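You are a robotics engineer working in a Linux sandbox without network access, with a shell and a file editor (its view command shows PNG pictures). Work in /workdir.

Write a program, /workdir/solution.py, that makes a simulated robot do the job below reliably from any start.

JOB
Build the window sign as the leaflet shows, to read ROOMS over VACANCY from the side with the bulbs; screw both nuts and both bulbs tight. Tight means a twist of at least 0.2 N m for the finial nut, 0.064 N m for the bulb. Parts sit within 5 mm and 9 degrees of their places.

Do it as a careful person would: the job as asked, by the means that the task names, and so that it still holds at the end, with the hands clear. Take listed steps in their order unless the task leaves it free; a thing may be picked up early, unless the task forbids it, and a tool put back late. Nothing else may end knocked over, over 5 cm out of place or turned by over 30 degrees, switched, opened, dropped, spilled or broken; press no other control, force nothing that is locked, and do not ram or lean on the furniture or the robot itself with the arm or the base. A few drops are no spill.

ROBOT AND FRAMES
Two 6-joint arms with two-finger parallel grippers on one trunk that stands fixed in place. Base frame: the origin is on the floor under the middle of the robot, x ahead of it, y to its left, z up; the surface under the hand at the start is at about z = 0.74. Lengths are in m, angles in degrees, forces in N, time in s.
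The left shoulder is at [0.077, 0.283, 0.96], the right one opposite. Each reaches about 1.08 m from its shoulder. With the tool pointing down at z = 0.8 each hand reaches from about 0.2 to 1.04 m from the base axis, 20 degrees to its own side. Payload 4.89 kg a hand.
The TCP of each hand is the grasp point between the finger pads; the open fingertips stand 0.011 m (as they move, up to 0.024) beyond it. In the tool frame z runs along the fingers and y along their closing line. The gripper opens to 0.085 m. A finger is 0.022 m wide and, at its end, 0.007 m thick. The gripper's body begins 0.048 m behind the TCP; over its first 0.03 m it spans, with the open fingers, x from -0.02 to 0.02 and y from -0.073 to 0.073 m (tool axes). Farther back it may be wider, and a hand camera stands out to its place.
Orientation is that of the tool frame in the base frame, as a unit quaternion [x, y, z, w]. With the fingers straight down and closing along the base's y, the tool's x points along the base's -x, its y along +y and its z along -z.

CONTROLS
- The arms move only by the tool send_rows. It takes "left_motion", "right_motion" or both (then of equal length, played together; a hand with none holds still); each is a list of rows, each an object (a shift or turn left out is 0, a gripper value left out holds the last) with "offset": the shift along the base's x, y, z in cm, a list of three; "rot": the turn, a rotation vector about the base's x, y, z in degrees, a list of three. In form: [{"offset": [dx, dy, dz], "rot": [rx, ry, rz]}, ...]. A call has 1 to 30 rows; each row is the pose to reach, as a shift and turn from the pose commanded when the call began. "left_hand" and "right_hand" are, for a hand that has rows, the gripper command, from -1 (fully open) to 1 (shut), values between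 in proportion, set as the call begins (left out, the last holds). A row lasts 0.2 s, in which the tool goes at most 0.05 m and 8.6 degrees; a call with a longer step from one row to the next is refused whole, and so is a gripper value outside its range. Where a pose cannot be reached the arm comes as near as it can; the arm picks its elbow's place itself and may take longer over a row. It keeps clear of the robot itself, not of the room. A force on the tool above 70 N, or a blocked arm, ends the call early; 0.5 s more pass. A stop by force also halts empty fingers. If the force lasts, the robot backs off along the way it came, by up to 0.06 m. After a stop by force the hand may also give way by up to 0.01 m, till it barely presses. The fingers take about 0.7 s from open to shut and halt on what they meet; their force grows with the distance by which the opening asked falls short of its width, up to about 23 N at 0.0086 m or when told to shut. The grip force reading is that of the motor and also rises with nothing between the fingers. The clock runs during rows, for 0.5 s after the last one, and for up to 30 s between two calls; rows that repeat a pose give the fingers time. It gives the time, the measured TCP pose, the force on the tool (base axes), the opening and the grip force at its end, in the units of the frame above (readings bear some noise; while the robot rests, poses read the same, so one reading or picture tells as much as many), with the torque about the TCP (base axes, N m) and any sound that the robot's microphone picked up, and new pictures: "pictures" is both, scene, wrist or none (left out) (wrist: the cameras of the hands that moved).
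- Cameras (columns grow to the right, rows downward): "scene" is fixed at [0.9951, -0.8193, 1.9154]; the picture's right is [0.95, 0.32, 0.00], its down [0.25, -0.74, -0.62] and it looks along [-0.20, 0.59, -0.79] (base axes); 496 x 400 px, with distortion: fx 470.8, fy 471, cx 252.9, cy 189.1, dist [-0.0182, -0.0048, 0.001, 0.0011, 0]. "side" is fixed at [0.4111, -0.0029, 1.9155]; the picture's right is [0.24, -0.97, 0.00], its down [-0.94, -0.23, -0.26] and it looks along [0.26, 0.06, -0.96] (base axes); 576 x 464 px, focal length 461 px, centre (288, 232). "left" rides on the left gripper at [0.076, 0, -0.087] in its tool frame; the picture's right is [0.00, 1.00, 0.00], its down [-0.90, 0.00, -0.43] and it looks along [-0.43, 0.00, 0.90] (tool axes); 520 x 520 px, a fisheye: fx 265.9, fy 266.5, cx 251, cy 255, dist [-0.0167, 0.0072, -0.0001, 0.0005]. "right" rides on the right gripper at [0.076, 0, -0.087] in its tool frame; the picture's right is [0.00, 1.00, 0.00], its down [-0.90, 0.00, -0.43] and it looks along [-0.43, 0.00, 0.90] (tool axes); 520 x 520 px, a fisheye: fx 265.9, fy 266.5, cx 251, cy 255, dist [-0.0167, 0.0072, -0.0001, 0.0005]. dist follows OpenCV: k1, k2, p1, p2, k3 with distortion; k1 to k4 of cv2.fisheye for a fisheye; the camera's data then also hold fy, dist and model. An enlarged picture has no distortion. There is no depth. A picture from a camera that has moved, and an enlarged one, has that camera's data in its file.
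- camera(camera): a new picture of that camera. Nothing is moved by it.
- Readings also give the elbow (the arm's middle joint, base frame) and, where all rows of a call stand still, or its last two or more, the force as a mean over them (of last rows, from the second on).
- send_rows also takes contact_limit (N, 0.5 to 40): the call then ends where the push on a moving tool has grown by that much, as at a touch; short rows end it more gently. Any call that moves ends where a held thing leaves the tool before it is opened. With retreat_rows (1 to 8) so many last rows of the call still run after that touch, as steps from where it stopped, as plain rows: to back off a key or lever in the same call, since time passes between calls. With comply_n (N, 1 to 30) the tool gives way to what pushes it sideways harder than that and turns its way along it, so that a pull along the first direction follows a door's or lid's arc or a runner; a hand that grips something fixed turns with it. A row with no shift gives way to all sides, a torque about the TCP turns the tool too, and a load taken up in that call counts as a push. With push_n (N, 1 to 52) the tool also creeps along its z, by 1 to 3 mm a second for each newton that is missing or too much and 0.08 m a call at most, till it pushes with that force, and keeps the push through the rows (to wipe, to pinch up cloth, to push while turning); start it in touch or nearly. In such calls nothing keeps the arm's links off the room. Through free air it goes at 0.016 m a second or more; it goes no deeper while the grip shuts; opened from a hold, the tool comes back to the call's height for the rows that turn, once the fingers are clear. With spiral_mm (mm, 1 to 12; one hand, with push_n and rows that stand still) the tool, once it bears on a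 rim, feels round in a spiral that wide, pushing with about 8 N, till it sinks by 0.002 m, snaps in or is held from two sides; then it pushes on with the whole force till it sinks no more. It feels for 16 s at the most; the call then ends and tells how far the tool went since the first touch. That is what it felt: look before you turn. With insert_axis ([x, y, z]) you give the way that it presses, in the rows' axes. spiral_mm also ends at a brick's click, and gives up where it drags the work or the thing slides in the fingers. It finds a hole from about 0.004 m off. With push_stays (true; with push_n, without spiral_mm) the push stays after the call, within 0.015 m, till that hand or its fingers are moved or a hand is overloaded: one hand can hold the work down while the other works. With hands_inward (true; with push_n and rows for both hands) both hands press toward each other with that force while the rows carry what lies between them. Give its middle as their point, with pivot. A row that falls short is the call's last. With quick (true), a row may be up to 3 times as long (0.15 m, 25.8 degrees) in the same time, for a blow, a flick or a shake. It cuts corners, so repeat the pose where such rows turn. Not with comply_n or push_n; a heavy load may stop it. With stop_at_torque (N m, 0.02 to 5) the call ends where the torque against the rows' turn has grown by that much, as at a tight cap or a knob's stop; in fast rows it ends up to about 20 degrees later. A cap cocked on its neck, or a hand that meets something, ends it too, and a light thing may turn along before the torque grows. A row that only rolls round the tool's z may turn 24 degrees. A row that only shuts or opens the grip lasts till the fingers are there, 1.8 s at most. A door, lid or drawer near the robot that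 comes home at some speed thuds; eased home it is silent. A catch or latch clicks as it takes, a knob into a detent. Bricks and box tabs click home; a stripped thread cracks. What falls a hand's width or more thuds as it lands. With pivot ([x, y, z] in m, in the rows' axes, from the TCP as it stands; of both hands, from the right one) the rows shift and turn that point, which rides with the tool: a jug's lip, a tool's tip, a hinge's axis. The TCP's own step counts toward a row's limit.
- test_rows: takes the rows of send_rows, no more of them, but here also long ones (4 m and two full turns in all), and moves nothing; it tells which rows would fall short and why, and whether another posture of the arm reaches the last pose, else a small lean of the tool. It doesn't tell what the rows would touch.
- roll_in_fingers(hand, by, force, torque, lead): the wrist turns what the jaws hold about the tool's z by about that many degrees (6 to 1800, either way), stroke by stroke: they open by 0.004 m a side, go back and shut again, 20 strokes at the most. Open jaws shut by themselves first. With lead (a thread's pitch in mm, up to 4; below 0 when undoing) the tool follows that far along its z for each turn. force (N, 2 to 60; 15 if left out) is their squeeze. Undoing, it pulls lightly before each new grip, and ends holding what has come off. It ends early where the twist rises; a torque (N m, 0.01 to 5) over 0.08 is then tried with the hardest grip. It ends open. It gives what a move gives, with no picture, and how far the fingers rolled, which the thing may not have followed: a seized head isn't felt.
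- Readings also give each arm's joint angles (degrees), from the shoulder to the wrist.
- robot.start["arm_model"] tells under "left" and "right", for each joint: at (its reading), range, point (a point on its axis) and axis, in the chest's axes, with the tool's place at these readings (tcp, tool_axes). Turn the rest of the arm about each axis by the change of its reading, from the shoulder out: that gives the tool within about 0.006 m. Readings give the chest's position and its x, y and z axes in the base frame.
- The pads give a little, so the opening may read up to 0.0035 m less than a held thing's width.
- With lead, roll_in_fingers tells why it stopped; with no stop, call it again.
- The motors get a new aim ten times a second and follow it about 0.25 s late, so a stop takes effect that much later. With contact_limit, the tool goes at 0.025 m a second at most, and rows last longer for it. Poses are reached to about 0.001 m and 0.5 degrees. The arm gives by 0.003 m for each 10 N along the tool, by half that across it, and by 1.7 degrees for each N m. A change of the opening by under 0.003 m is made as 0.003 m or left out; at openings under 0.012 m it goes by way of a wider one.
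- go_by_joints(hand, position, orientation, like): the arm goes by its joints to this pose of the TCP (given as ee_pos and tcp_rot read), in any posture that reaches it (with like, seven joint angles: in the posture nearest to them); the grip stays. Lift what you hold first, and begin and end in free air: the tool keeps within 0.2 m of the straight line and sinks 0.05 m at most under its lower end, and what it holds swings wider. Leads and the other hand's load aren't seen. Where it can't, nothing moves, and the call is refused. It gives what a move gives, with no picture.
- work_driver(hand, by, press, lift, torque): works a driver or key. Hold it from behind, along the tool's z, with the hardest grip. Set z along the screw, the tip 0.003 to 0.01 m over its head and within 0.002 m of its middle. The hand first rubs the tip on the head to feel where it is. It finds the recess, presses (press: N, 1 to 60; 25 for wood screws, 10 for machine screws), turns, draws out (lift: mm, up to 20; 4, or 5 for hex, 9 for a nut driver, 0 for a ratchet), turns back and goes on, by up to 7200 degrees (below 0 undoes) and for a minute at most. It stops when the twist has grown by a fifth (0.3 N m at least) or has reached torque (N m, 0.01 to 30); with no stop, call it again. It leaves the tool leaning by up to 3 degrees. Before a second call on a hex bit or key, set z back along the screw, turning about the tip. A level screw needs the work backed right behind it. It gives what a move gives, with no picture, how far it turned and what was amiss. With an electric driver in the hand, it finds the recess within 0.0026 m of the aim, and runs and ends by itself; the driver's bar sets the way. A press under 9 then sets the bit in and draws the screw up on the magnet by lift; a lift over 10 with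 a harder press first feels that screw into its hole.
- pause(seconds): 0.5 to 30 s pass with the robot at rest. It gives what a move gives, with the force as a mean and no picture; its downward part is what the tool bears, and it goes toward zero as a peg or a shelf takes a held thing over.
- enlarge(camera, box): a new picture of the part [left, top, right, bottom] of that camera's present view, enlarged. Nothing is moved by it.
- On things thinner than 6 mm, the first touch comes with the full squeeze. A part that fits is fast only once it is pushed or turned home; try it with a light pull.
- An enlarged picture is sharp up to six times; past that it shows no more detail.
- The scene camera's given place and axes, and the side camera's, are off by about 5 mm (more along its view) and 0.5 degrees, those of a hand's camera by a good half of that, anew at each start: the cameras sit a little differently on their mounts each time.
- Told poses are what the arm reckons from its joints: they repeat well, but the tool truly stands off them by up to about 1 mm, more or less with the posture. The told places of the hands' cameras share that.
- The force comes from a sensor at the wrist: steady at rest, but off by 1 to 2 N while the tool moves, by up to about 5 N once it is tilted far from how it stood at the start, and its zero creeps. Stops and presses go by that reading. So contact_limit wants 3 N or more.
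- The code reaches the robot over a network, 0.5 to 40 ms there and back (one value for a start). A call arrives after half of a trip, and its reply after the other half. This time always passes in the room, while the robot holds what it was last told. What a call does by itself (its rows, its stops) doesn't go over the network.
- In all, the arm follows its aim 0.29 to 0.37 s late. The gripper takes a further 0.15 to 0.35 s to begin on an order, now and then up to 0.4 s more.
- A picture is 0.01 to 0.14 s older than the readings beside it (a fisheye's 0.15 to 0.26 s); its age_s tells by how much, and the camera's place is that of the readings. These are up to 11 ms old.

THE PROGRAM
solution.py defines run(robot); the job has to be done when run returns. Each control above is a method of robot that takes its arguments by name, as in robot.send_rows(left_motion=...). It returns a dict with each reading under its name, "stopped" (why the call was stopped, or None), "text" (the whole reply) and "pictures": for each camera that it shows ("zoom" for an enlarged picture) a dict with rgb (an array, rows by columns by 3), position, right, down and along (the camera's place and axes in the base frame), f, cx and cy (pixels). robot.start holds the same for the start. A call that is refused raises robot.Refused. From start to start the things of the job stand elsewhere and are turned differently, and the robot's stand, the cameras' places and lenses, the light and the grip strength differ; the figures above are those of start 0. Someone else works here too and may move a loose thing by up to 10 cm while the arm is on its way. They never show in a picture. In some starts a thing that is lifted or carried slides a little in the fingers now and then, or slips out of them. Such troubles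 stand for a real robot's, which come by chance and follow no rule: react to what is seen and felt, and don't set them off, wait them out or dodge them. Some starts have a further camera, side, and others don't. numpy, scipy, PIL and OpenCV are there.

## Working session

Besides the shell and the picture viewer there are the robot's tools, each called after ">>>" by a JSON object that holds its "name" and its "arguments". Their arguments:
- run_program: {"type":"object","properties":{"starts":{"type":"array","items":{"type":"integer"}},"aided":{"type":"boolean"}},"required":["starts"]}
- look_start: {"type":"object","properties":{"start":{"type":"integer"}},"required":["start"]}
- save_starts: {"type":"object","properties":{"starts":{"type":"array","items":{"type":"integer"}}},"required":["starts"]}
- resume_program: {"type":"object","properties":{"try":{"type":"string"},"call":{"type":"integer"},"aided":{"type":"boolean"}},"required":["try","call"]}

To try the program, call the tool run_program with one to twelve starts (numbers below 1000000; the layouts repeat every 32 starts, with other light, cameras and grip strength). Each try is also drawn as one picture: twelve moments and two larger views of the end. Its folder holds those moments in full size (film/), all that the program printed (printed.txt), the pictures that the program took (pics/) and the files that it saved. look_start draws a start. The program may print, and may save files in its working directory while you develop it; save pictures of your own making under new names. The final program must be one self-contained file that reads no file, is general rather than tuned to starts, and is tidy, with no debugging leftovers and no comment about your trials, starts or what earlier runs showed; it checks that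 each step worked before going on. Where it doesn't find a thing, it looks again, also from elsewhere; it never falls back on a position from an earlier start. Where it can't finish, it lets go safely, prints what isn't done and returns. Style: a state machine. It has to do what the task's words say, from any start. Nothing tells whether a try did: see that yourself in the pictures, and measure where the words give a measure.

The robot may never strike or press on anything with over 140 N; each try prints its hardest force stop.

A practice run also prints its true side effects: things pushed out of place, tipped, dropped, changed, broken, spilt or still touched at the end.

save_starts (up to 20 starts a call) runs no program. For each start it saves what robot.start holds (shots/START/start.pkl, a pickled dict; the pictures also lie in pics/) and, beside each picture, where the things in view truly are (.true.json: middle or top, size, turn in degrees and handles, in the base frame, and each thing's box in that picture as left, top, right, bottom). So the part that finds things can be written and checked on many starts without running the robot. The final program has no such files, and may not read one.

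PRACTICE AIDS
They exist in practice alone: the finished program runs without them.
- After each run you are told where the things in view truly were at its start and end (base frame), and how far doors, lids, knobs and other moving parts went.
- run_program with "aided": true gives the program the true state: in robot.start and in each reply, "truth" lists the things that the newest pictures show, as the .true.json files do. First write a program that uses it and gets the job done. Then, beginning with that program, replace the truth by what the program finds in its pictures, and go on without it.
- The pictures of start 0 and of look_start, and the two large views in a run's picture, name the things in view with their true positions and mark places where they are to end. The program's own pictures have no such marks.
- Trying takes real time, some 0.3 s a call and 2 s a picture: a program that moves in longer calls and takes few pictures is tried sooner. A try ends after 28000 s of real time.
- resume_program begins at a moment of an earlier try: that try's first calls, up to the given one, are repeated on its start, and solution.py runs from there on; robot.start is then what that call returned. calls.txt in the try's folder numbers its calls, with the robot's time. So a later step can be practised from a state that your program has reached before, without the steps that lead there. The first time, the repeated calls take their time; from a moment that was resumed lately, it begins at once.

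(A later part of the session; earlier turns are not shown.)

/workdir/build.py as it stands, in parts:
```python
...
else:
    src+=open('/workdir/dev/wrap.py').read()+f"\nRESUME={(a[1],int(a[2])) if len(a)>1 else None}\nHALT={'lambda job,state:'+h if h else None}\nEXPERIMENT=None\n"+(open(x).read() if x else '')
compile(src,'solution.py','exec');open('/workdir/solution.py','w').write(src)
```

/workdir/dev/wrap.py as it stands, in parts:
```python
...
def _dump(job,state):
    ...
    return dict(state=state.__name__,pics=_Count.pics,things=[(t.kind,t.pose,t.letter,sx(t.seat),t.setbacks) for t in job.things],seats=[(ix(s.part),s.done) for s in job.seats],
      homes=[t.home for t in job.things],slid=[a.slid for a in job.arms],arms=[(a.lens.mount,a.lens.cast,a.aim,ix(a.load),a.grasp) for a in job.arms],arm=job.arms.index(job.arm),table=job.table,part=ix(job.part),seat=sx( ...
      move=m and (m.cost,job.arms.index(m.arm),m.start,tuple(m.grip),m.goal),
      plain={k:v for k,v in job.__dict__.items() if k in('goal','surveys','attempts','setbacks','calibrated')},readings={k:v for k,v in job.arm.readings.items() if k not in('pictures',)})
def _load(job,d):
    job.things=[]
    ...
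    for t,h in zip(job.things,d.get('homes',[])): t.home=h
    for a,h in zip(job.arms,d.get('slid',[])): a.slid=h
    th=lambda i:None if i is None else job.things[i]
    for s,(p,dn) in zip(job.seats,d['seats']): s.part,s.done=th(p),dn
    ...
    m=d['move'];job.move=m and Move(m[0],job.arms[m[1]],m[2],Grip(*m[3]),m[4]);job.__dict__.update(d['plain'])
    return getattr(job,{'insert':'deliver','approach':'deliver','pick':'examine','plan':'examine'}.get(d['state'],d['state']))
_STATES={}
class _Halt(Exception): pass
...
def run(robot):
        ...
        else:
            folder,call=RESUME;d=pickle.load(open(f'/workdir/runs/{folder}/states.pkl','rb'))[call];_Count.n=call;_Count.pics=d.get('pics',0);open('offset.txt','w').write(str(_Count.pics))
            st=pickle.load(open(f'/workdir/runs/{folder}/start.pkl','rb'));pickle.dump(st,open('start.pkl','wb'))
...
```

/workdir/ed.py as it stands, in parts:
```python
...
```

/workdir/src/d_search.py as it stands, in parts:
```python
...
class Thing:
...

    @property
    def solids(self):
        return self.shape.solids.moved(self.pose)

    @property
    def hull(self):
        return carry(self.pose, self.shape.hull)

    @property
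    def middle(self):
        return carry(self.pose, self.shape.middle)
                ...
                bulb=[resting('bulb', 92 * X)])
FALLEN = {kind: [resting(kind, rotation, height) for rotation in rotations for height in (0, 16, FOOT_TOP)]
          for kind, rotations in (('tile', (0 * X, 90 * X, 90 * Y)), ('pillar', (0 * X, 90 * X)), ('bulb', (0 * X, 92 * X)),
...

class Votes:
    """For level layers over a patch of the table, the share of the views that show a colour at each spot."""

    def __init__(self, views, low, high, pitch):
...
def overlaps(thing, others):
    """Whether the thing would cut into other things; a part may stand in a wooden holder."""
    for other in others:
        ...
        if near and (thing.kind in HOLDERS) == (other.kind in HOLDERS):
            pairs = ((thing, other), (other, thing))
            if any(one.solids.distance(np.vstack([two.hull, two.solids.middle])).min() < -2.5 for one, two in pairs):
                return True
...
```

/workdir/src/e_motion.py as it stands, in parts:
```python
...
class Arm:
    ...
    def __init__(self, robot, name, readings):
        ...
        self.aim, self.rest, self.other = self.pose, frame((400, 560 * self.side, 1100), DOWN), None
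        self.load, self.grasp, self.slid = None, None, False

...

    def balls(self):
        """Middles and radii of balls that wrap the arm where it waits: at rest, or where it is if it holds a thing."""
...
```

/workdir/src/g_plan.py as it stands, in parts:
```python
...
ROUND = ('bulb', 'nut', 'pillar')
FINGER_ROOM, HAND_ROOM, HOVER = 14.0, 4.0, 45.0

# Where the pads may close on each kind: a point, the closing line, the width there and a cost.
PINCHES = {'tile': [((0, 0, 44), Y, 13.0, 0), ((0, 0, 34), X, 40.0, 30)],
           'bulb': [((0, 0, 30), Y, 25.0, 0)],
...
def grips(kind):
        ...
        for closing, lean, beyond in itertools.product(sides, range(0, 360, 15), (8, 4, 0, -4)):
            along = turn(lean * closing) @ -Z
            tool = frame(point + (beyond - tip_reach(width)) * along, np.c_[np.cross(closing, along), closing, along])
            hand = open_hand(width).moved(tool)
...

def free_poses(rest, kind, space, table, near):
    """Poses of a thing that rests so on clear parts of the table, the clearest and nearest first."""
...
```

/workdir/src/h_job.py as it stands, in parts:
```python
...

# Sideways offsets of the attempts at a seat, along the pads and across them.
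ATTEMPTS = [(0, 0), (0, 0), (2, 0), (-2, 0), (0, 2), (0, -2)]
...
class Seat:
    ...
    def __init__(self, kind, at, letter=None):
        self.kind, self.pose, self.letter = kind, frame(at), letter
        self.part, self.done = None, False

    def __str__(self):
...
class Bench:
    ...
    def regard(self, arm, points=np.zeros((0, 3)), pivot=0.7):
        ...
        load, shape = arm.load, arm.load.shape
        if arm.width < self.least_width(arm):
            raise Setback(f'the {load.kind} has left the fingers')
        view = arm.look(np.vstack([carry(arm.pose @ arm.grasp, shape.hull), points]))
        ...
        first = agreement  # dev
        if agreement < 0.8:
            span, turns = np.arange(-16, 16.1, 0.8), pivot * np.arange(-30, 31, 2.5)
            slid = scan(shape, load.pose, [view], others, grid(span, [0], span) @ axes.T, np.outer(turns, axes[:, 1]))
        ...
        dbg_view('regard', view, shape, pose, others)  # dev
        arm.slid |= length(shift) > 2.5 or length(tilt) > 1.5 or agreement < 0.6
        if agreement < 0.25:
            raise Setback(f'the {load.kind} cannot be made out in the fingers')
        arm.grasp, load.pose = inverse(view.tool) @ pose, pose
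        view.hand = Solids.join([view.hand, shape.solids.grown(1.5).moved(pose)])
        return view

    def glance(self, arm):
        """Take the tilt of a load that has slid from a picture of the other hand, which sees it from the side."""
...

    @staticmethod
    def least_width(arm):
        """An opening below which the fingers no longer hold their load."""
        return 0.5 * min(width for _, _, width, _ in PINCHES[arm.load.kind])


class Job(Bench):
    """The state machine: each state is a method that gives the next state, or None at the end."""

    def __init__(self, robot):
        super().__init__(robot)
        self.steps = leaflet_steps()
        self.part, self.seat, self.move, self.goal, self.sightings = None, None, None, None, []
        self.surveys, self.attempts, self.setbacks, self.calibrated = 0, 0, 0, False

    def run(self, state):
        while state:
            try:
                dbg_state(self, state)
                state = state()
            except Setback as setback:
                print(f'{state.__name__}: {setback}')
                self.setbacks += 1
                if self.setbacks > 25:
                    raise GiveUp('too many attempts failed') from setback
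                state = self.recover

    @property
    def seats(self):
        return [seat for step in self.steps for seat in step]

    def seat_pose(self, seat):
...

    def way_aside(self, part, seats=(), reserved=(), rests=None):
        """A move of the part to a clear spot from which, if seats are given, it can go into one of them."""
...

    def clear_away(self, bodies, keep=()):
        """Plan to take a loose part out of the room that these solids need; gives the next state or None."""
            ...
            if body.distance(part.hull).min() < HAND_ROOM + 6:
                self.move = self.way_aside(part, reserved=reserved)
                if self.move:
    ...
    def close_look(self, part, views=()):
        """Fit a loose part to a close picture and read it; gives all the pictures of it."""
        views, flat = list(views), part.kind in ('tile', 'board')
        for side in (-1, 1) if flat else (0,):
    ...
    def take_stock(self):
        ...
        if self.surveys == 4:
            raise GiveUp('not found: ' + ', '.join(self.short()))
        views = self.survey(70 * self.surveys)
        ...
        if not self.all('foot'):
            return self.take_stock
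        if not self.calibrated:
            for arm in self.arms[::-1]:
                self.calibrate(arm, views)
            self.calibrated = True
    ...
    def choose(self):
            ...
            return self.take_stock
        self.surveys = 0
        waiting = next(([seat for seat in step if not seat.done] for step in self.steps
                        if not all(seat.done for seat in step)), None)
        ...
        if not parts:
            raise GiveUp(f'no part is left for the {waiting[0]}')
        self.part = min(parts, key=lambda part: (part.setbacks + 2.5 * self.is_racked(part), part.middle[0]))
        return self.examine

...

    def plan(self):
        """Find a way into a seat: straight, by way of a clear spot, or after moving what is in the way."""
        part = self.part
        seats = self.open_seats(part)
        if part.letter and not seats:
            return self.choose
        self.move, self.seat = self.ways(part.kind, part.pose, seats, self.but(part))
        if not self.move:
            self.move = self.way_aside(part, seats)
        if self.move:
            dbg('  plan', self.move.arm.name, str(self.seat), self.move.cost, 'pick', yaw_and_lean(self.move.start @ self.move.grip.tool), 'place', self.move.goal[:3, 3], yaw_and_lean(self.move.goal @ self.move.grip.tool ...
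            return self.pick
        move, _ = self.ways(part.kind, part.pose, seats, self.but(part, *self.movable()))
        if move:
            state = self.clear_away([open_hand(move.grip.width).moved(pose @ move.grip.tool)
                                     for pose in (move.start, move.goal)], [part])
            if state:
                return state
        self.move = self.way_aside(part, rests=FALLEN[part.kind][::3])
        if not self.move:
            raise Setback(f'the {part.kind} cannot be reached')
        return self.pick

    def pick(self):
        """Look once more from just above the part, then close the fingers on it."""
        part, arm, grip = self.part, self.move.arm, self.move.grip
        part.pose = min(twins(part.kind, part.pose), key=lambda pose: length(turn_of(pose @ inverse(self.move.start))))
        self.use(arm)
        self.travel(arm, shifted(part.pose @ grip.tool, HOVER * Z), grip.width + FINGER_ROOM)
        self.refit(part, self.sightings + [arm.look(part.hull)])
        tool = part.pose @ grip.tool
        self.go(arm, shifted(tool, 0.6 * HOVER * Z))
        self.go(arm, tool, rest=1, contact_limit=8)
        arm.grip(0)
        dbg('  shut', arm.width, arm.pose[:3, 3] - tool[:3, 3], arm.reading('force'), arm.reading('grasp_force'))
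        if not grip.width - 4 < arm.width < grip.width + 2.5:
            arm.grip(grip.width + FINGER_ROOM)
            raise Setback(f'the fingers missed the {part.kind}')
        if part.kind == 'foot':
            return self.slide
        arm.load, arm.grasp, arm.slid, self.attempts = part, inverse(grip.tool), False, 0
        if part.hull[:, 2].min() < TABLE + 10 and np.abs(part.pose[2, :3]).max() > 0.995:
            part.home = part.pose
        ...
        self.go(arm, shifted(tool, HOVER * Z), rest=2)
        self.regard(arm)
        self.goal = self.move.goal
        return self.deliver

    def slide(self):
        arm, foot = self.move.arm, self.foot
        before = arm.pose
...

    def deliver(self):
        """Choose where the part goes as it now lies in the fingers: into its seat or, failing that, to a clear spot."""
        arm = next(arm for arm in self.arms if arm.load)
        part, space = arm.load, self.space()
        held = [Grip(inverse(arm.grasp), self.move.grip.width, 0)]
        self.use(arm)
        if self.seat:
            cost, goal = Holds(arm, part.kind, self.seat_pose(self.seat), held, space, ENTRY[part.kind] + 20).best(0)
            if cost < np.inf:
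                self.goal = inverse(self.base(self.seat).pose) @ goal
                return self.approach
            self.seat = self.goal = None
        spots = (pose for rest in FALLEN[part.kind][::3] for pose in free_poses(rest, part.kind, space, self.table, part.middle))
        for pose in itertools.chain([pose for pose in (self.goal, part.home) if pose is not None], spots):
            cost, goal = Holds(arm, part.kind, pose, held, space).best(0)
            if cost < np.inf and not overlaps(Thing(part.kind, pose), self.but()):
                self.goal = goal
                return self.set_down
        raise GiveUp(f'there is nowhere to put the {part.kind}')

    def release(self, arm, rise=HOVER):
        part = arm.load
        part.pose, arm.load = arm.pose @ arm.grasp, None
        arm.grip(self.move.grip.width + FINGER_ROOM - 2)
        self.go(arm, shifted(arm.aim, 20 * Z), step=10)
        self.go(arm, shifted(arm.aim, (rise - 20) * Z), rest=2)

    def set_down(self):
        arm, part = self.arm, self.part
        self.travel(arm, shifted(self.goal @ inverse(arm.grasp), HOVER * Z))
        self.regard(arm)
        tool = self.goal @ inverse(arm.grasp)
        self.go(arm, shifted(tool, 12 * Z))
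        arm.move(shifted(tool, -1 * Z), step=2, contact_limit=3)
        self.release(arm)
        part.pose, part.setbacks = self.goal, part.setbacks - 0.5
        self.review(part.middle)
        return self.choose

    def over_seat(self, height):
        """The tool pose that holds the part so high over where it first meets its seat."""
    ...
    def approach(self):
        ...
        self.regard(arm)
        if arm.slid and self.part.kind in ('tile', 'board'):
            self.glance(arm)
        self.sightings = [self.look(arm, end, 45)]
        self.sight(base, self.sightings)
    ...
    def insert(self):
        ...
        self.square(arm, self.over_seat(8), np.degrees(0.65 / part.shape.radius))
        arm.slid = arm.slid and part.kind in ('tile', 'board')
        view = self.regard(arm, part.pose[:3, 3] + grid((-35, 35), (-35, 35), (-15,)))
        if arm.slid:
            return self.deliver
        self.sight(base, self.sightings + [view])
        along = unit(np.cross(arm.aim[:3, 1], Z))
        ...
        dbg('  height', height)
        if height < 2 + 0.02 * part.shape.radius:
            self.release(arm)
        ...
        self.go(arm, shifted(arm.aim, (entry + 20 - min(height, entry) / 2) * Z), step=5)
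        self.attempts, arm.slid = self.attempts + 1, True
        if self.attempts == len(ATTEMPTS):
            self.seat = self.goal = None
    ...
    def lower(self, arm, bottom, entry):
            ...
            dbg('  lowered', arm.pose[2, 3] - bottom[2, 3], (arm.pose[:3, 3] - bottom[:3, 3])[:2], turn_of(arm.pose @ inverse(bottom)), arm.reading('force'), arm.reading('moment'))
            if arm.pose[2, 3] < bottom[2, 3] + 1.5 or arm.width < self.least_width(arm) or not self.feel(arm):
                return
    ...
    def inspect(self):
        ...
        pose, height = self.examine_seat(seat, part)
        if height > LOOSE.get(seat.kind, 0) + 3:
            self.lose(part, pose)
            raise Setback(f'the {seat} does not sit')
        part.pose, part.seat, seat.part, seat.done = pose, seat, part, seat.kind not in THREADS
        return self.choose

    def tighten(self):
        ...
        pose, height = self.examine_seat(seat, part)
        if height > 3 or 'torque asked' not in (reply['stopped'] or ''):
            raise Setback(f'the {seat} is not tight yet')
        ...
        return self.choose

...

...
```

```bash
cd /workdir && python - <<'EOF'
from ed import *
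# --- search
block(D,"FALLEN = {kind:","\n\nclass Votes",'''SIDES = {'tile': (0 * X, 90 * X, 90 * Y), 'pillar': (0 * X, 90 * X), 'bulb': (92 * X,), 'nut': (0 * X, 90 * X, 128 * X),
         'rail': (0 * X, 90 * X, 180 * X), 'board': (0 * X, 90 * X)}
PERCHES = {'tile': (92,), 'pillar': (), 'bulb': (), 'nut': (114,), 'rail': (94, 113), 'board': (114,)}
FALLEN = {kind: [resting(kind, side, height) for side in sides for height in (0, 16, FOOT_TOP) + PERCHES[kind]]
          for kind, sides in SIDES.items()}


def tilt_of(pose):
    return angle(pose[:3, 2], Z)


def rests_of(kind):
    """Every way in which a part can be put down on the table, the most upright first."""
    sides = {tuple(sign * side + 0) for side in SIDES[kind] for sign in (1, -1)}
    return [resting(kind, side) for side in sorted(sides, key=lambda side: (length(side), side))]
''')
sub(D,'''    """Whether the thing would cut into other things; a part may stand in a wooden holder."""''','''    """Whether the thing would cut into other things; a part may stand in a wooden holder, and a tile in a pocket."""''')
sub(D,'''            pairs = ((thing, other), (other, thing))
            if any(one.solids.distance(np.vstack([two.hull, two.solids.middle])).min() < -2.5 for one, two in pairs):''','''            pairs, depth = ((thing, other), (other, thing)), 8 if (thing.kind, other.kind) == ('tile', 'foot') else 2.5
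            if any(one.solids.distance(np.vstack([two.hull, two.solids.middle])).min() < -depth for one, two in pairs):''')
# --- grips
block(P,"PINCHES = {","\nGrip = ",'''PINCHES = {'tile': [((0, 0, 44), Y, 13.0, 0), ((0, 0, 34), X, 40.0, 30), ((0, 0, 20), Y, 13.0, 40),
                    ((0, 0, 50), X, 40.0, 50), ((0, 0, 14), X, 40.0, 50)]
           + [((x, 0, 32), Z, 64.0, 60 + abs(x)) for x in (-12, 0, 12)],
           'bulb': [((0, 0, 30), Y, 25.0, 0), ((0, 0, 6), Y, 11.6, 80)],
           'pillar': [((0, 0, 44), Y, 20.9, 0), ((0, 0, 33), Z, 66.0, 80)],
           'nut': [((0, 0, 7), Y, 26.9, 0)],
           'rail': [((x, 0, 10), line, width, abs(x) + cost) for x in (-50, 0, 50) for line, width, cost in ((Y, 32.0, 0), (Z, 20.0, 40))],
           'board': [((0, 0, 54), Y, 8.0, 0)] + [((x, 0, 36.5), Z, 73.0, 60) for x in (-48, 48)] + [((0, 0, 38), Z, 76.0, 70)],
           'foot': [((0, POST_Y, 35), Y, 23.8, 0)]}
''')
sub(P,"along = turn(lean * closing) @ -Z\n","along = turn(lean * closing) @ (-Y if line is Z else -Z)\n")
sub(P,'''def free_poses(''','''def exchange(giver, grip, kind, space):
    """A pose in the air at which the other hand can take a part by a more upright grip, with that grip; or None."""
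    def overturn(grip):
        return angle(grip.tool[:3, 2], -Z)

    held = open_hand(grip.width).moved(grip.tool)
    for other in sorted(grips(kind), key=lambda other: overturn(other) + other.cost):
        one, two = grip.tool[:3, 2], other.tool[:3, 2]
        hand = open_hand(other.width).moved(other.tool)
        if (overturn(other) > overturn(grip) - 40 or not 60 < angle(one, two) < 110
                or min(hand.distance(held.corners).min(), held.distance(hand.corners).min()) < 5):
            continue
        down, across = unit(one + two), giver.side * unit(two - one)
        for yaw, x in itertools.product((0, 25, -25), (620, 540, 700)):
            rotation = turn(yaw * Z) @ np.array([np.cross(down, across), across, -down])
            pose = frame((x, 0, TABLE + 290) - rotation @ SHAPES[kind].middle, rotation)
            if all(space.room(arm, pose @ each.tool @ frame(-back * Z), open_hand(each.width), space.floor) > 10
                   for arm, each in ((giver, grip), (giver.other, other)) for back in (0, STAND_OFF)):
                return pose, other
    return None


def free_poses(''')
sub(P,"FINGER_ROOM, HAND_ROOM, HOVER = 14.0, 4.0, 45.0","FLAT = ('tile', 'board')\nFINGER_ROOM, HAND_ROOM, HOVER, STAND_OFF = 14.0, 4.0, 45.0, 120.0")
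sub(M,"self.load, self.grasp, self.slid = None, None, False","self.load, self.grasp, self.span, self.slid, self.likeness = None, None, 0.0, False, 1.0")
sub(M,'''    def balls(self):''','''    @property
    def holds(self):
        """Whether the fingers still have their load between them."""
        return self.width > 0.6 * self.span

    def take(self, load, tool):
        """Note a load that has just been gripped by a tool pose in the load's frame."""
        self.load, self.grasp, self.span, self.slid, self.likeness = load, inverse(tool), self.width, False, 1.0

    def balls(self):''')
# --- job
sub(J,"self.part, self.done = None, False\n","self.part, self.done, self.play = None, False, 3.0 if kind in THREADS else 4.5\n")
sub(J,"if arm.width < self.least_width(arm):\n            raise","if not arm.holds:\n            raise")
sub(J,"or arm.width < self.least_width(arm) or not self.feel","or not arm.holds or not self.feel")
sub(J,"if agreement < 0.8:\n            span","if agreement < min(0.8, arm.likeness - 0.08):\n            span")
sub(J,"        arm.slid |= length(shift) > 2.5 or length(tilt) > 1.5 or agreement < 0.6\n","""        if length(shift) > 2.5 or length(tilt) > 1.5 or agreement < min(0.6, arm.likeness - 0.08):
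            self.doubt(arm)
""")
sub(J,"""        arm.grasp, load.pose = inverse(view.tool) @ pose, pose
""","""        arm.grasp, load.pose = inverse(view.tool) @ pose, pose
        arm.likeness = agreement if pivot < 0.5 else arm.likeness
""")
block(J,"    def glance(self, arm):","\n\nclass Job(Bench)",'''    @staticmethod
    def doubt(arm):
        """The hand's own camera sees a flat load edge-on, and cannot tell how far it has tilted."""
        arm.slid = arm.load.kind in FLAT and abs(arm.grasp[1, 1]) > 0.9

    def glance(self, arm):
        """Show a load that has slid to the other hand's camera, which takes its tilt from the side."""
        load, shape, space, yaw = arm.load, arm.load.shape, self.space(), yaw_and_lean(arm.aim)[0]
        poses = [frame((x, 70 * arm.side, TABLE + 280), turn((facing - yaw) * Z) @ arm.aim[:3, :3])
                 for x in (650, 740, 560) for facing in sorted((0, 180), key=lambda facing: -np.cos(np.radians(facing - yaw)))]
        pose = next((pose for pose in poses if space.room(arm, pose, arm.body, space.floor) > 15), None)
        if pose is not None:
            self.travel(arm, pose, within=np.inf)
        self.regard(arm)
        view, axes = self.watch(load.hull, 0.4 * Z - arm.side * Y, 280 + shape.radius, 30, [arm.other]), arm.pose[:3, :3]
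        self.use(arm)
        if view:
            span, others = np.arange(-18, 18.1, 1.2), self.cover(load)
            guess = scan(shape, load.pose, [view], others, grid(span, [0], span) @ axes.T,
                         np.outer(np.arange(-30, 31, 1.5), axes[:, 1]))
            pose, agreement = fit(shape, guess, [view], others, (3, 1, 3, 0.1, 4, 0.1), (2, 1.2, 0.7, 0.5), axes)
            dbg('  glance', (carry(pose, shape.middle) - load.middle) @ axes, turn_of(pose @ inverse(load.pose)) @ axes, agreement, angle(view.eye - load.middle, -arm.side * Y), angle(pose[:3, 2], Z), tru(load))
            dbg_view('glance', view, shape, pose, others)  # dev
            if agreement > 0.55:
                sideways = (carry(pose, shape.middle) - load.middle) @ axes[:, 1] * axes[:, 1]
                arm.grasp, arm.likeness = inverse(arm.pose) @ shifted(pose, -sideways), 0.0
        self.regard(arm, pivot=0.1)
        arm.slid = False
''')
sub(J,"self.surveys, self.attempts, self.setbacks, self.calibrated = 0, 0, 0, False","self.surveys, self.attempts, self.setbacks, self.calibrated = 0, 0, 0, False")
block(J,"    def run(self, state):","    @property\n    def seats",'''    def run(self, state):
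        for _ in range(MOST_STATES):
            try:
                dbg_state(self, state)
                state = state()
            except Setback as setback:
                print(f'{state.__name__}: {setback}')
                self.setbacks += 1
                state = self.recover
            if state is None:
                return
            if self.setbacks > MOST_SETBACKS:
                break
        raise GiveUp('too many attempts failed')

''')
sub(J,"# Sideways offsets of the attempts","MOST_STATES, MOST_SETBACKS = 600, 25\n\n# Sideways offsets of the attempts")
block(J,"    def way_aside(","    def clear_away",'''    def way_aside(self, part, rests, seats=(), reserved=()):
        """A move of the part to a clear spot from which, if seats are given, it can go into one of them."""
        things, options = self.but(part), grips(part.kind)
        space, clear = Space(things), Space(things + list(reserved))
        taking = [Holds(arm, part.kind, part.pose, options, space) for arm in self.arms]
        seating = [Holds(arm, part.kind, self.seat_pose(seat), options, space, ENTRY[part.kind] + 20)
                   for arm in self.arms for seat in seats]
        for rest in rests:
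            found = []
            for pose in free_poses(rest, part.kind, clear, self.table, part.middle):
                there = {arm: Holds(arm, part.kind, pose, options, space) for arm in self.arms}
                first = cheapest(best_move(holds, there[holds.arm]) for holds in taking)
                second = first and cheapest(best_move(there[holds.arm], holds) for holds in seating)
                if second or first and not seats:
                    found.append(first._replace(cost=first.cost + (second.cost if second else 0)))
                if len(found) >= 8:
                    break
            if found:
                return cheapest(found)
        return None

    def way_across(self, part):
        """A way to pick up the part such that the other hand can take it over by a more upright grip."""
        space, options, moves = Space(self.but(part)), grips(part.kind), []
        for arm in self.arms:
            holds = Holds(arm, part.kind, part.pose, options, space)
            for index, grip in enumerate(options):
                cost, start = holds.best(index)
                moves.append(Move(cost + grip.cost, arm, start, grip, None))
        moves = sorted((move for move in moves if move.cost < np.inf), key=lambda move: move.cost)
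        return next((move for move in moves[:20] if exchange(move.arm, move.grip, part.kind, space)), None)

''')
sub(J,"self.move = self.way_aside(part, reserved=reserved)","self.move = self.way_aside(part, rests_of(part.kind), reserved=reserved)")
sub(J,"views, flat = list(views), part.kind in ('tile', 'board')","views, flat = list(views), part.kind in FLAT")
sub(J,"""        self.surveys = 0
        waiting""","        waiting")
sub(J,"""            raise GiveUp(f'no part is left for the {waiting[0]}')
        self.part = min(parts, key=lambda part: (part.setbacks + 2.5 * self.is_racked(part), part.middle[0]))
""","""            return self.take_stock
        self.part = min(parts, key=lambda part: (part.setbacks + 2.5 * self.is_racked(part),
                                                 part.hull[:, 2].min() < TABLE + 12, part.middle[0]))
""")
sub(J,"raise GiveUp('not found: ' + ', '.join(self.short()))","raise GiveUp('not found: ' + ', '.join(self.short() or ['a tile']))")
block(J,"    def plan(self):","    def pick(self):",'''    def plan(self):
        """Find a way into a seat: straight, by way of a clear spot, or after putting right what hinders both."""
        part = self.part
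        seats, rests = self.open_seats(part), rests_of(part.kind)
        if part.letter and not seats:
            return self.choose
        if not seats and self.is_racked(part):
            raise Setback('the tile in the rack cannot be read')
        self.move, self.seat = self.ways(part.kind, part.pose, seats, self.but(part))
        self.move = self.move or self.way_aside(part, rests[:1], seats)
        if self.move:
            dbg('  plan', self.move.arm.name, str(self.seat), self.move.cost, 'pick', yaw_and_lean(self.move.start @ self.move.grip.tool), 'place', self.move.goal[:3, 3], yaw_and_lean(self.move.goal @ self.move.grip.tool), carry(self.move.grip.tool, tip_reach(self.move.grip.width) * Z))
            return self.pick
        move, _ = self.ways(part.kind, part.pose, seats, self.but(part, *self.movable()))
        state = move and self.clear_away([open_hand(move.grip.width).moved(pose @ move.grip.tool)
                                          for pose in (move.start, move.goal)], [part])
        if state:
            return state
        if part.kind in ('rail', 'board') and tilt_of(part.pose) > 40:
            self.move, self.seat = self.way_across(part), seats[0]
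        if not self.move:
            self.move, self.seat = self.way_aside(part, rests), None
        dbg('  note plan B', self.move and (self.move.arm.name, self.move.grip.width, self.move.goal is not None and tilt_of(self.move.goal)), tilt_of(part.pose))
        return self.pick if self.move else self.draw_out

    def draw_out(self):
        """Draw a part that the fingers cannot get round into the open, with their tips on its top."""
        part, space = self.part, Space(self.but(self.part))
        hull = part.hull
        top = hull[np.argmax(hull[:, 2] - 0.7 * length((hull - part.middle)[:, :2]))]
        ways = [turn(bearing * Z) @ (45, 0, 0) for bearing in range(0, 360, 15)]
        way = max(ways, key=lambda way: sum(space.gap(part.shape.solids, shifted(part.pose, share * way))
                                            for share in (0.15, 0.4, 0.7, 1)) - 0.1 * way @ unit(top - (650, 0, TABLE)))
        for lean, arm, yaw in itertools.product((0, 20, 40), self.arms[::1 if top[1] > 0 else -1], range(0, 360, 30)):
            rotation = tool_rotation(yaw, lean * unit(np.cross(top - arm.shoulder, Z)))
            tool = frame(top - tip_reach(0) * rotation[:, 2], rotation)
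            if all(space.room(arm, shifted(tool, by), hand_solids(0), TABLE - 15) > 2 for by in (0 * Z, way, HOVER * Z)):
                break
        else:
            raise Setback(f'the {part.kind} cannot be reached')
        self.use(arm)
        self.travel(arm, shifted(tool, HOVER * Z), 0)
        self.go(arm, shifted(tool, 14 * Z))
        arm.move(shifted(tool, -6 * Z), step=2, contact_limit=4)
        arm.move(shifted(arm.aim, -1.5 * Z), rest=1)
        dbg('  note drag', way, arm.name, lean, arm.pose[2, 3] - tool[2, 3], arm.reading('force'))
        arm.move(shifted(arm.aim, way), step=4, contact_limit=15)
        self.go(arm, shifted(arm.aim, HOVER * Z), step=10)
        self.things.remove(part)
        self.review(part.middle + way / 2, thorough=True)
        return self.choose

''')
sub(J,"""        arm.grip(0)
        dbg('  shut', arm.width, arm.pose[:3, 3] - tool[:3, 3], arm.reading('force'), arm.reading('grasp_force'))
        if not grip.width - 4 < arm.width < grip.width + 2.5:
            arm.grip(grip.width + FINGER_ROOM)
            raise Setback(f'the fingers missed the {part.kind}')
        if part.kind == 'foot':
            return self.slide
        arm.load, arm.grasp, arm.slid, self.attempts = part, inverse(grip.tool), False, 0
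""","""        self.close_on(arm, grip)
        if part.kind == 'foot':
            return self.slide
        arm.take(part, grip.tool)
        self.attempts = 0
""")
sub(J,"""    def slide(self):
""","""    def close_on(self, arm, grip):
        arm.grip(0)
        dbg('  shut', arm.width, arm.reading('force'), arm.reading('grasp_force'))
        if not grip.width - 4 < arm.width < grip.width + 2.5:
            arm.grip(grip.width + FINGER_ROOM)
            raise Setback(f'the fingers missed the {self.part.kind}')

    def slide(self):
        \"\"\"Draw the foot over the table by the ridge of its pockets.\"\"\"
""")
block(J,"    def deliver(self):","    def set_down(self):",'''    def deliver(self):
        """Choose where the part goes as it now lies in the fingers: to its seat, the other hand or a clear spot."""
        arm = next(arm for arm in self.arms if arm.load)
        self.use(arm)
        if arm.slid:
            self.glance(arm)
        part, space, held = arm.load, self.space(), [Grip(inverse(arm.grasp), arm.span, 0)]
        if self.seat:
            cost, goal = Holds(arm, part.kind, self.seat_pose(self.seat), held, space, ENTRY[part.kind] + 20).best(0)
            if cost < np.inf:
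                self.goal = inverse(self.base(self.seat).pose) @ goal
                return self.approach
            if exchange(arm, held[0], part.kind, Space([])):
                return self.hand_over
            self.seat = self.goal = None
        spots = (pose for rest in rests_of(part.kind) for pose in free_poses(rest, part.kind, space, self.table, part.middle))
        for pose in itertools.chain([pose for pose in (self.goal, part.home) if pose is not None], spots):
            cost, goal = Holds(arm, part.kind, pose, held, space).best(0)
            if cost < np.inf and not overlaps(Thing(part.kind, pose), self.but()):
                self.goal = goal
                return self.set_down
        raise GiveUp(f'there is nowhere to put the {part.kind}')

    def hand_over(self):
        """Pass the part to the other hand, which takes it by a more upright grip."""
        giver, taker, part = self.arm, self.arm.other, self.arm.load
        pose, grip = exchange(giver, Grip(inverse(giver.grasp), giver.span, 0), part.kind, Space([]))
        self.travel(giver, pose @ inverse(giver.grasp))
        self.regard(giver)
        tool = part.pose @ grip.tool
        self.travel(taker, tool @ frame(-STAND_OFF * Z), grip.width + FINGER_ROOM)
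        try:
            self.go(taker, tool @ frame(-30 * Z))
            self.go(taker, tool, rest=1, contact_limit=6)
            self.close_on(taker, grip)
        except Setback:
            taker.move(tool @ frame(-STAND_OFF * Z), step=15)
            raise
        giver.load, self.arm = None, taker
        taker.take(part, grip.tool)
        giver.grip(giver.span + FINGER_ROOM)
        self.go(giver, giver.aim @ frame(-STAND_OFF * Z), step=15)
        self.regard(taker)
        self.doubt(taker)
        return self.deliver

    def release(self, arm):
        part = arm.load
        part.pose, arm.load = arm.pose @ arm.grasp, None
        arm.grip(arm.span + FINGER_ROOM - 2)
        self.go(arm, shifted(arm.aim, 20 * Z), step=10)
        self.go(arm, shifted(arm.aim, (HOVER - 20) * Z), rest=2)

''')
sub(J,"""        self.regard(arm)
        tool = self.goal @ inverse(arm.grasp)
""","""        self.regard(arm)
        if arm.slid:
            return self.deliver
        tool = self.goal @ inverse(arm.grasp)
""")
sub(J,"""        if arm.slid and self.part.kind in ('tile', 'board'):
            self.glance(arm)
""","""        if arm.slid:
            return self.deliver
""")
sub(J,"        arm.slid = arm.slid and part.kind in ('tile', 'board')\n","")
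sub(J,"if height < 2 + 0.02 * part.shape.radius:","if height < np.clip(0.45 * entry, 2.6, 6):")
sub(J,"        self.attempts, arm.slid = self.attempts + 1, True\n","        self.attempts += 1\n        self.doubt(arm)\n")
sub(J,"""        if height > LOOSE.get(seat.kind, 0) + 3:
            self.lose(part, pose)
            raise Setback(f'the {seat} does not sit')
        part.pose, part.seat, seat.part, seat.done = pose, seat, part, seat.kind not in THREADS
        return self.choose
""","""        if height > LOOSE.get(seat.kind, 0) + seat.play:
            self.lose(part, pose)
            raise Setback(f'the {seat} does not sit')
        part.pose = shifted(self.seat_pose(seat), (height - LOOSE[seat.kind]) * Z if seat.kind in THREADS else 0)
        part.seat, seat.part, seat.done, self.surveys = seat, part, seat.kind not in THREADS, 0
        return self.choose
""")
sub(J,"""        if height > 3 or 'torque asked' not in (reply['stopped'] or ''):
            raise Setback(f'the {seat} is not tight yet')
        part.pose, seat.done = pose, True
""","""        if height > seat.play or 'torque asked' not in (reply['stopped'] or ''):
            if height > LOOSE[seat.kind] - 1.5 and part.setbacks >= 1:
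                self.lose(part, pose)
            raise Setback(f'the {seat} is not tight yet')
        part.pose, seat.done = self.foot.pose @ seat.pose, True
""")
block(J,"    def recover(self):","    def check_sign",'''    def recover(self):
        """Get the hand clear, and look afresh at the place where it went wrong."""
        arm, part, seat = self.arm.other if self.arm.other.load else self.arm, self.part, self.seat
        arm.aim, place, dropped = arm.pose, arm.pose[:3, 3], arm.load and not arm.holds
        if part:
            part.setbacks += 1
        if dropped:
            arm.load = None
            self.things.remove(part)
        elif part and not arm.load:
            place = part.middle
        if not arm.load and arm.width < 20:
            arm.grip(30)
        if carry(arm.pose, arm.body.corners)[:, 2].min() < TABLE + POST_TOP + 20:
            arm.move(shifted(arm.aim, HOVER * Z), step=5, contact_limit=12)
        if not self.calibrated:
            return self.take_stock
        if dropped and seat and length((place - self.seat_pose(seat)[:3, 3])[:2]) < 40:
            self.things.append(part)
            return self.inspect
        self.review(place, thorough=True)
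        if arm.load:
            return self.deliver
        return self.inspect if seat and seat.part is part is not None and not seat.done else self.choose

''')
sub(J,"""                if height > 3:
                    pose, height = self.examine_seat(seat, part)
                if height > 3 and seat.kind == 'board':""","""                if height > seat.play:
                    pose, height = self.examine_seat(seat, part)
                if height > seat.play and seat.kind == 'board':""")
sub(J,"seat.done = height <= 3","seat.done = height <= seat.play")
sub(J,"""                    self.seat = self.goal = None
                    self.deliver()()
""","""                    self.seat = self.goal = None
                    arm.slid, arm.likeness = False, 0.0
                    self.deliver()()
""")
sub(W,"slid=[a.slid for a in job.arms]","slid=[(a.slid,a.span,a.likeness) for a in job.arms]")
sub(W,"a.slid=h\n","a.slid,a.span,a.likeness=h if isinstance(h,tuple) else (h,a.width,1.0)\n")
sub(W,"{'insert':'deliver','approach':'deliver','pick':'examine','plan':'examine'}","{'insert':'deliver','approach':'deliver','pick':'examine','plan':'examine','draw_out':'examine'}")
EOF
grep -n "least_width\|FALLEN" src/*.py | cut -c1-160; cat dev/p1.py | head -30
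```

```text
src/d_search.py:44:FALLEN = {kind: [resting(kind, side, height) for side in sides for height in (0, 16, FOOT_TOP) + PERCHES[kind]]
src/h_job.py:163:        for rests, kind in itertools.product((LAID_OUT, FALLEN), kinds):
src/h_job.py:168:                self.things += find(kind, missing, views, self.but(), rests[kind], *corners, rests is FALLEN)
exec(open('dev/sv.py').read())
class R: pass
def job_of(s):
    r=R();r.start=pickle.load(open(f'shots/{s%32}/start.pkl','rb'));job=Job(r)
    K,M=pickle.load(open(f'/tmp/K{s}.pkl','rb'));job.things=[Thing(*k) for k in K];job.table=(np.array([480,-650]),np.array([1150,650]))
    T=true_things(s)
    for t in job.things:
        if t.kind in('tile','board'):
            u=min((u for u in T if u.kind==t.kind),key=lambda u:length(u.centre-t.middle))
            if length(u.centre-t.middle)<9: t.letter=u.letter;t.pose=u.pose
    return job
if __name__=='__main__':
  for k in PINCHES: t=time.time();print(k,len(grips(k)),round(time.time()-t,1),end='; ')
  for s in map(int,sys.argv[1:]):
    job=job_of(s);print('\n==',s,job.within_reach(job.foot.pose,16))
    for seat in job.seats:
        t=time.time()
        part=[p for p in job.all(seat.kind) if not p.seat and p.letter==seat.letter][0]
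        m,se=job.ways(part.kind,part.pose,[seat],job.but(part));tag=''
        if not m: m=job.way_aside(part,[seat]);tag='VIA'
        if m:
            f=lambda p:'%d/%d'%(yaw_and_lean(p@m.grip.tool)[0],length(yaw_and_lean(p@m.grip.tool)[1]))
            print(f'{seat}:{tag}{m.arm.name[0]} c{m.cost:.0f} {f(m.start)}>{f(m.goal)} {time.time()-t:.0f}s',end='; ')
        else: print(f'{seat}: NONE {time.time()-t:.0f}s',end='; ')
        part.pose=job.foot.pose@seat.pose;part.seat=seat;seat.part=part
        if seat.kind in THREADS:
            print([(lambda y:(y[0],y[-1]) if y else None)(turning_room(a,job.station(seat,job.foot.pose),25,Space(job.but(part)))) for a in job.arms],end='; ')
```

```bash
cd /workdir && python - <<'EOF'
from ed import *
sub(P,"FLAT = ('tile', 'board')\n","FLAT, LONG = ('tile', 'board'), ('rail', 'board')\n")
sub(J,"if part.kind in ('rail', 'board') and tilt_of","if part.kind in LONG and tilt_of")
sub(J,"if exchange(arm, held[0], part.kind, Space([])):","if part.kind in LONG and exchange(arm, held[0], part.kind, Space([])):")
sub(J,"return next((move for move in moves[:20] if exchange(move.arm, move.grip, part.kind, space)), None)","return next((move for move in moves[:40] if exchange(move.arm, move.grip, part.kind, Space([]))), None)")
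EOF
cat > dev/p2.py <<'EOF'
import sys;sys.path.insert(0,'/workdir')
from dv import *
import dv
src=open('/workdir/dev/wrap.py').read();exec(src[src.index('def _load'):src.index('_STATES={}')])
class R: pass
def load(run,call):
    r=R();run=glob.glob(f'/workdir/runs/{run}*')[0];r.start=pickle.load(open(run+'/start.pkl','rb'));S=pickle.load(open(run+'/states.pkl','rb'))
    if isinstance(call,str): call=next(k for k in sorted(S) if S[k]['part'] is not None and S[k]['things'][S[k]['part']][0]==call and S[k]['state'] in('pick','plan','examine'))
    d=S[call];r.start.update(d['readings']);job=Job(r);_load(job,d)
    job.close_look=lambda *a:[]
    return job
def show(job):
    t=time.time()
    try: st=job.plan().__name__
    except Setback as e: st=str(e)
    m=job.move
    s=f'{st} {time.time()-t:.0f}s '
    if st=='pick': s+=f'{job.part.kind} {m.arm.name[0]} w{m.grip.width:.0f} c{m.cost:.0f} seat={job.seat} lean {length(yaw_and_lean(m.start@m.grip.tool)[1]):.0f}'+(f'>{length(yaw_and_lean(m.goal@m.grip.tool)[1]):.0f} tilt>{tilt_of(m.goal):.0f}' if m.goal is not None else ' across')
    return st,s
if __name__=='__main__':
    for k in PINCHES: t=time.time();print(k,len(grips(k)),round(time.time()-t,1),end='; ')
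    print()
    job=load('024_start35',456);print(show(job)[1])
    rng=np.random.default_rng(int(sys.argv[2]))
    for kind in sys.argv[3:]:
        for rest in rests_of(kind)+([resting('tile',180*X)] if kind=='tile' else []):
            job=load(sys.argv[1],kind);part=job.part
            for _ in range(200):
                pose=frame((rng.uniform(520,950),rng.uniform(-450,450),0),turn(rng.uniform(0,360)*Z))@rest
                if Space(job.but(part)).gap(part.shape.solids,pose)>0.5: break
            part.pose=pose;print(kind,turn_of(rest).round(),part.middle.round(),'gap',round(Space(job.but(part)).gap(part.shape.solids,pose)))
            for step in range(4):
                job.part=part;st,s=show(job);print('    ',s)
                if st!='pick' or job.seat: break
                job.part.pose=job.move.goal
EOF
python dev/p2.py 024_start36 1 tile nut pillar rail board
```

```text
tile 1536 0.8; bulb 156 0.1; pillar 192 0.1; nut 96 0.0; rail 576 2.1; board 528 1.5; foot 28 1.0; 
pick 2s tile l w64 c68 seat=None lean 1>0 tilt>90
tile [0. 0. 0.] [876. -82. 772.] gap 30
     pick 1s tile r w13 c0 seat=None lean 0>0 tilt>0
     pick 1s tile r w13 c0 seat=None lean 0>0 tilt>0
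     pick 1s tile r w13 c0 seat=None lean 0>0 tilt>0
     pick 1s tile r w13 c0 seat=None lean 0>0 tilt>0
tile [-90.   0.   0.] [ 715. -329.  746.] gap 18
     pick 0s tile r w40 c103 seat=None lean 30>60 tilt>0
     pick 0s tile r w13 c0 seat=None lean 0>0 tilt>0
     pick 1s tile r w13 c0 seat=None lean 0>0 tilt>0
     pick 1s tile r w13 c0 seat=None lean 0>0 tilt>0
tile [  0. -90.   0.] [ 607. -214.  760.] gap 22
     pick 1s tile r w13 c53 seat=None lean 45>45 tilt>0
     pick 0s tile r w13 c1 seat=None lean 0>0 tilt>0
     pick 0s tile r w13 c0 seat=None lean 0>0 tilt>0
     pick 1s tile r w13 c0 seat=None lean 0>0 tilt>0
tile [ 0. 90.  0.] [641. -13. 760.] gap 30
     pick 0s tile r w13 c52 seat=None lean 45>45 tilt>0
     pick 0s tile r w13 c0 seat=None lean 0>0 tilt>0
     pick 0s tile r w13 c0 seat=None lean 0>0 tilt>0
     pick 0s tile r w13 c0 seat=None lean 0>0 tilt>0
tile [90.  0.  0.] [ 742. -346.  746.] gap 30
     pick 0s tile r w40 c103 seat=None lean 30>60 tilt>0
     pick 0s tile r w13 c0 seat=None lean 0>0 tilt>0
     pick 0s tile r w13 c0 seat=None lean 0>0 tilt>0
     pick 0s tile r w13 c0 seat=None lean 0>0 tilt>0
tile [180.   0.   0.] [854. 102. 772.] gap 7
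     pick 2s tile l w13 c106 seat=None lean 30>60 tilt>90
     pick 1s tile r w13 c58 seat=None lean 30>60 tilt>0
     pick 0s tile r w13 c1 seat=None lean 0>0 tilt>0
     pick 0s tile r w13 c0 seat=None lean 0>0 tilt>0
nut [0. 0. 0.] [537.  26. 754.] gap 30
     pick 1s nut r w27 c8 seat=right nut lean 0>0 tilt>0
nut [-90.   0.   0.] [547. 127. 753.] gap 30
     pick 1s nut l w27 c72 seat=left nut lean 60>30 tilt>0
nut [90.  0.  0.] [ 775. -216.  753.] gap 3
     draw_out 2s 
nut [-128.   -0.   -0.] [890. 339. 750.] gap 30
     pick 0s nut l w27 c20 seat=None lean 8>30 tilt>90
     pick 1s nut r w27 c75 seat=right nut lean 60>30 tilt>0
nut [128.   0.   0.] [ 638. -444.  750.] gap 17
     pick 1s nut r w27 c62 seat=None lean 7>45 tilt>90
     pick 2s nut r w27 c74 seat=right nut lean 60>30 tilt>0
pillar [0. 0. 0.] [830. 302. 773.] gap 16
     pick 4s pillar l w21 c14 seat=left pillar lean 0>0 tilt>0
pillar [-90.   0.   0.] [613. 125. 751.] gap 30
     pick 1s pillar r w21 c54 seat=right pillar lean 30>60 tilt>0
pillar [90.  0.  0.] [ 934. -315.  751.] gap 16
     pick 0s pillar r w21 c131 seat=right pillar lean 47>45 tilt>0
rail [0. 0. 0.] [531. 156. 750.] gap 2
     pick 0s rail l w32 c2 seat=rail lean 0>0 tilt>0
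rail [-90.   0.   0.] [ 591. -112.  756.] gap 17
     pick 1s rail l w20 c41 seat=rail lean 0 across
rail [90.  0.  0.] [ 523. -214.  756.] gap 2
     pick 1s rail l w20 c40 seat=rail lean 0 across
rail [-180.   -0.   -0.] [601. -97. 750.] gap 5
     pick 1s rail l w32 c1 seat=rail lean 0 across
rail [180.   0.   0.] [ 535. -282.  750.] gap 24
     pick 1s rail r w32 c37 seat=rail lean 0 across
board [0. 0. 0.] [586.   9. 778.] gap 30
     pick 0s board r w8 c4 seat=board lean 0>1 tilt>1
board [-90.   0.   0.] [ 540. -293.  744.] gap 30
     pick 0s board r w73 c69 seat=board lean 0 across
board [90.  0.  0.] [ 571. -126.  744.] gap 30
     pick 0s board r w73 c68 seat=board lean 0 across
```

```bash
cd /workdir && cat > dev/drop.py <<'EOF'
import random
_travel=Bench.travel;_rng=None;_todo=None
def travel(self,arm,goal,width=None,within=5.0):
    global _rng,_todo
    if _rng is None:
        _rng=random.Random(int(abs(self.arms[0].robot.start['left_ee_pos'][0])*1e4)+SEED);_todo={k:_rng.randrange(n) for k,n in KINDS.items()}
    k=arm.load and arm.load.kind
    if k in _todo and _STATE[0]=='approach' and not _STATE[1]:
        _STATE[1]=True;_todo[k]-=1
        if _todo[k]<0:
            del _todo[k];way=self.space().route(arm,goal);n=_rng.randrange(1,len(way)+1);way+=[goal]*3
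            arm.follow(way[:n]);arm.follow(way[n:n+2],arm.span+8);arm.grip(0);dbg('  note DROP',k,arm.load.letter,carry(arm.pose@arm.grasp,arm.load.shape.middle))
            raise Setback('dropped (injected)')
    _travel(self,arm,goal,width,within)
Bench.travel=travel
_STATE=[None,False];_ds=dbg_state
def dbg_state(job,state):
    _STATE[:]=state.__name__,False;_ds(job,state)
def tighten(self):
    self.seat.done=True;return self.choose
Job.tighten=tighten
def check_sign(self): return None
Job.check_sign=check_sign
SEED=0;KINDS={'tile':7,'bulb':2,'pillar':2,'nut':2,'rail':1,'board':1}
EOF
python build.py dev -h "job.setbacks>14" -x dev/drop.py
```

```text
(no output)
```

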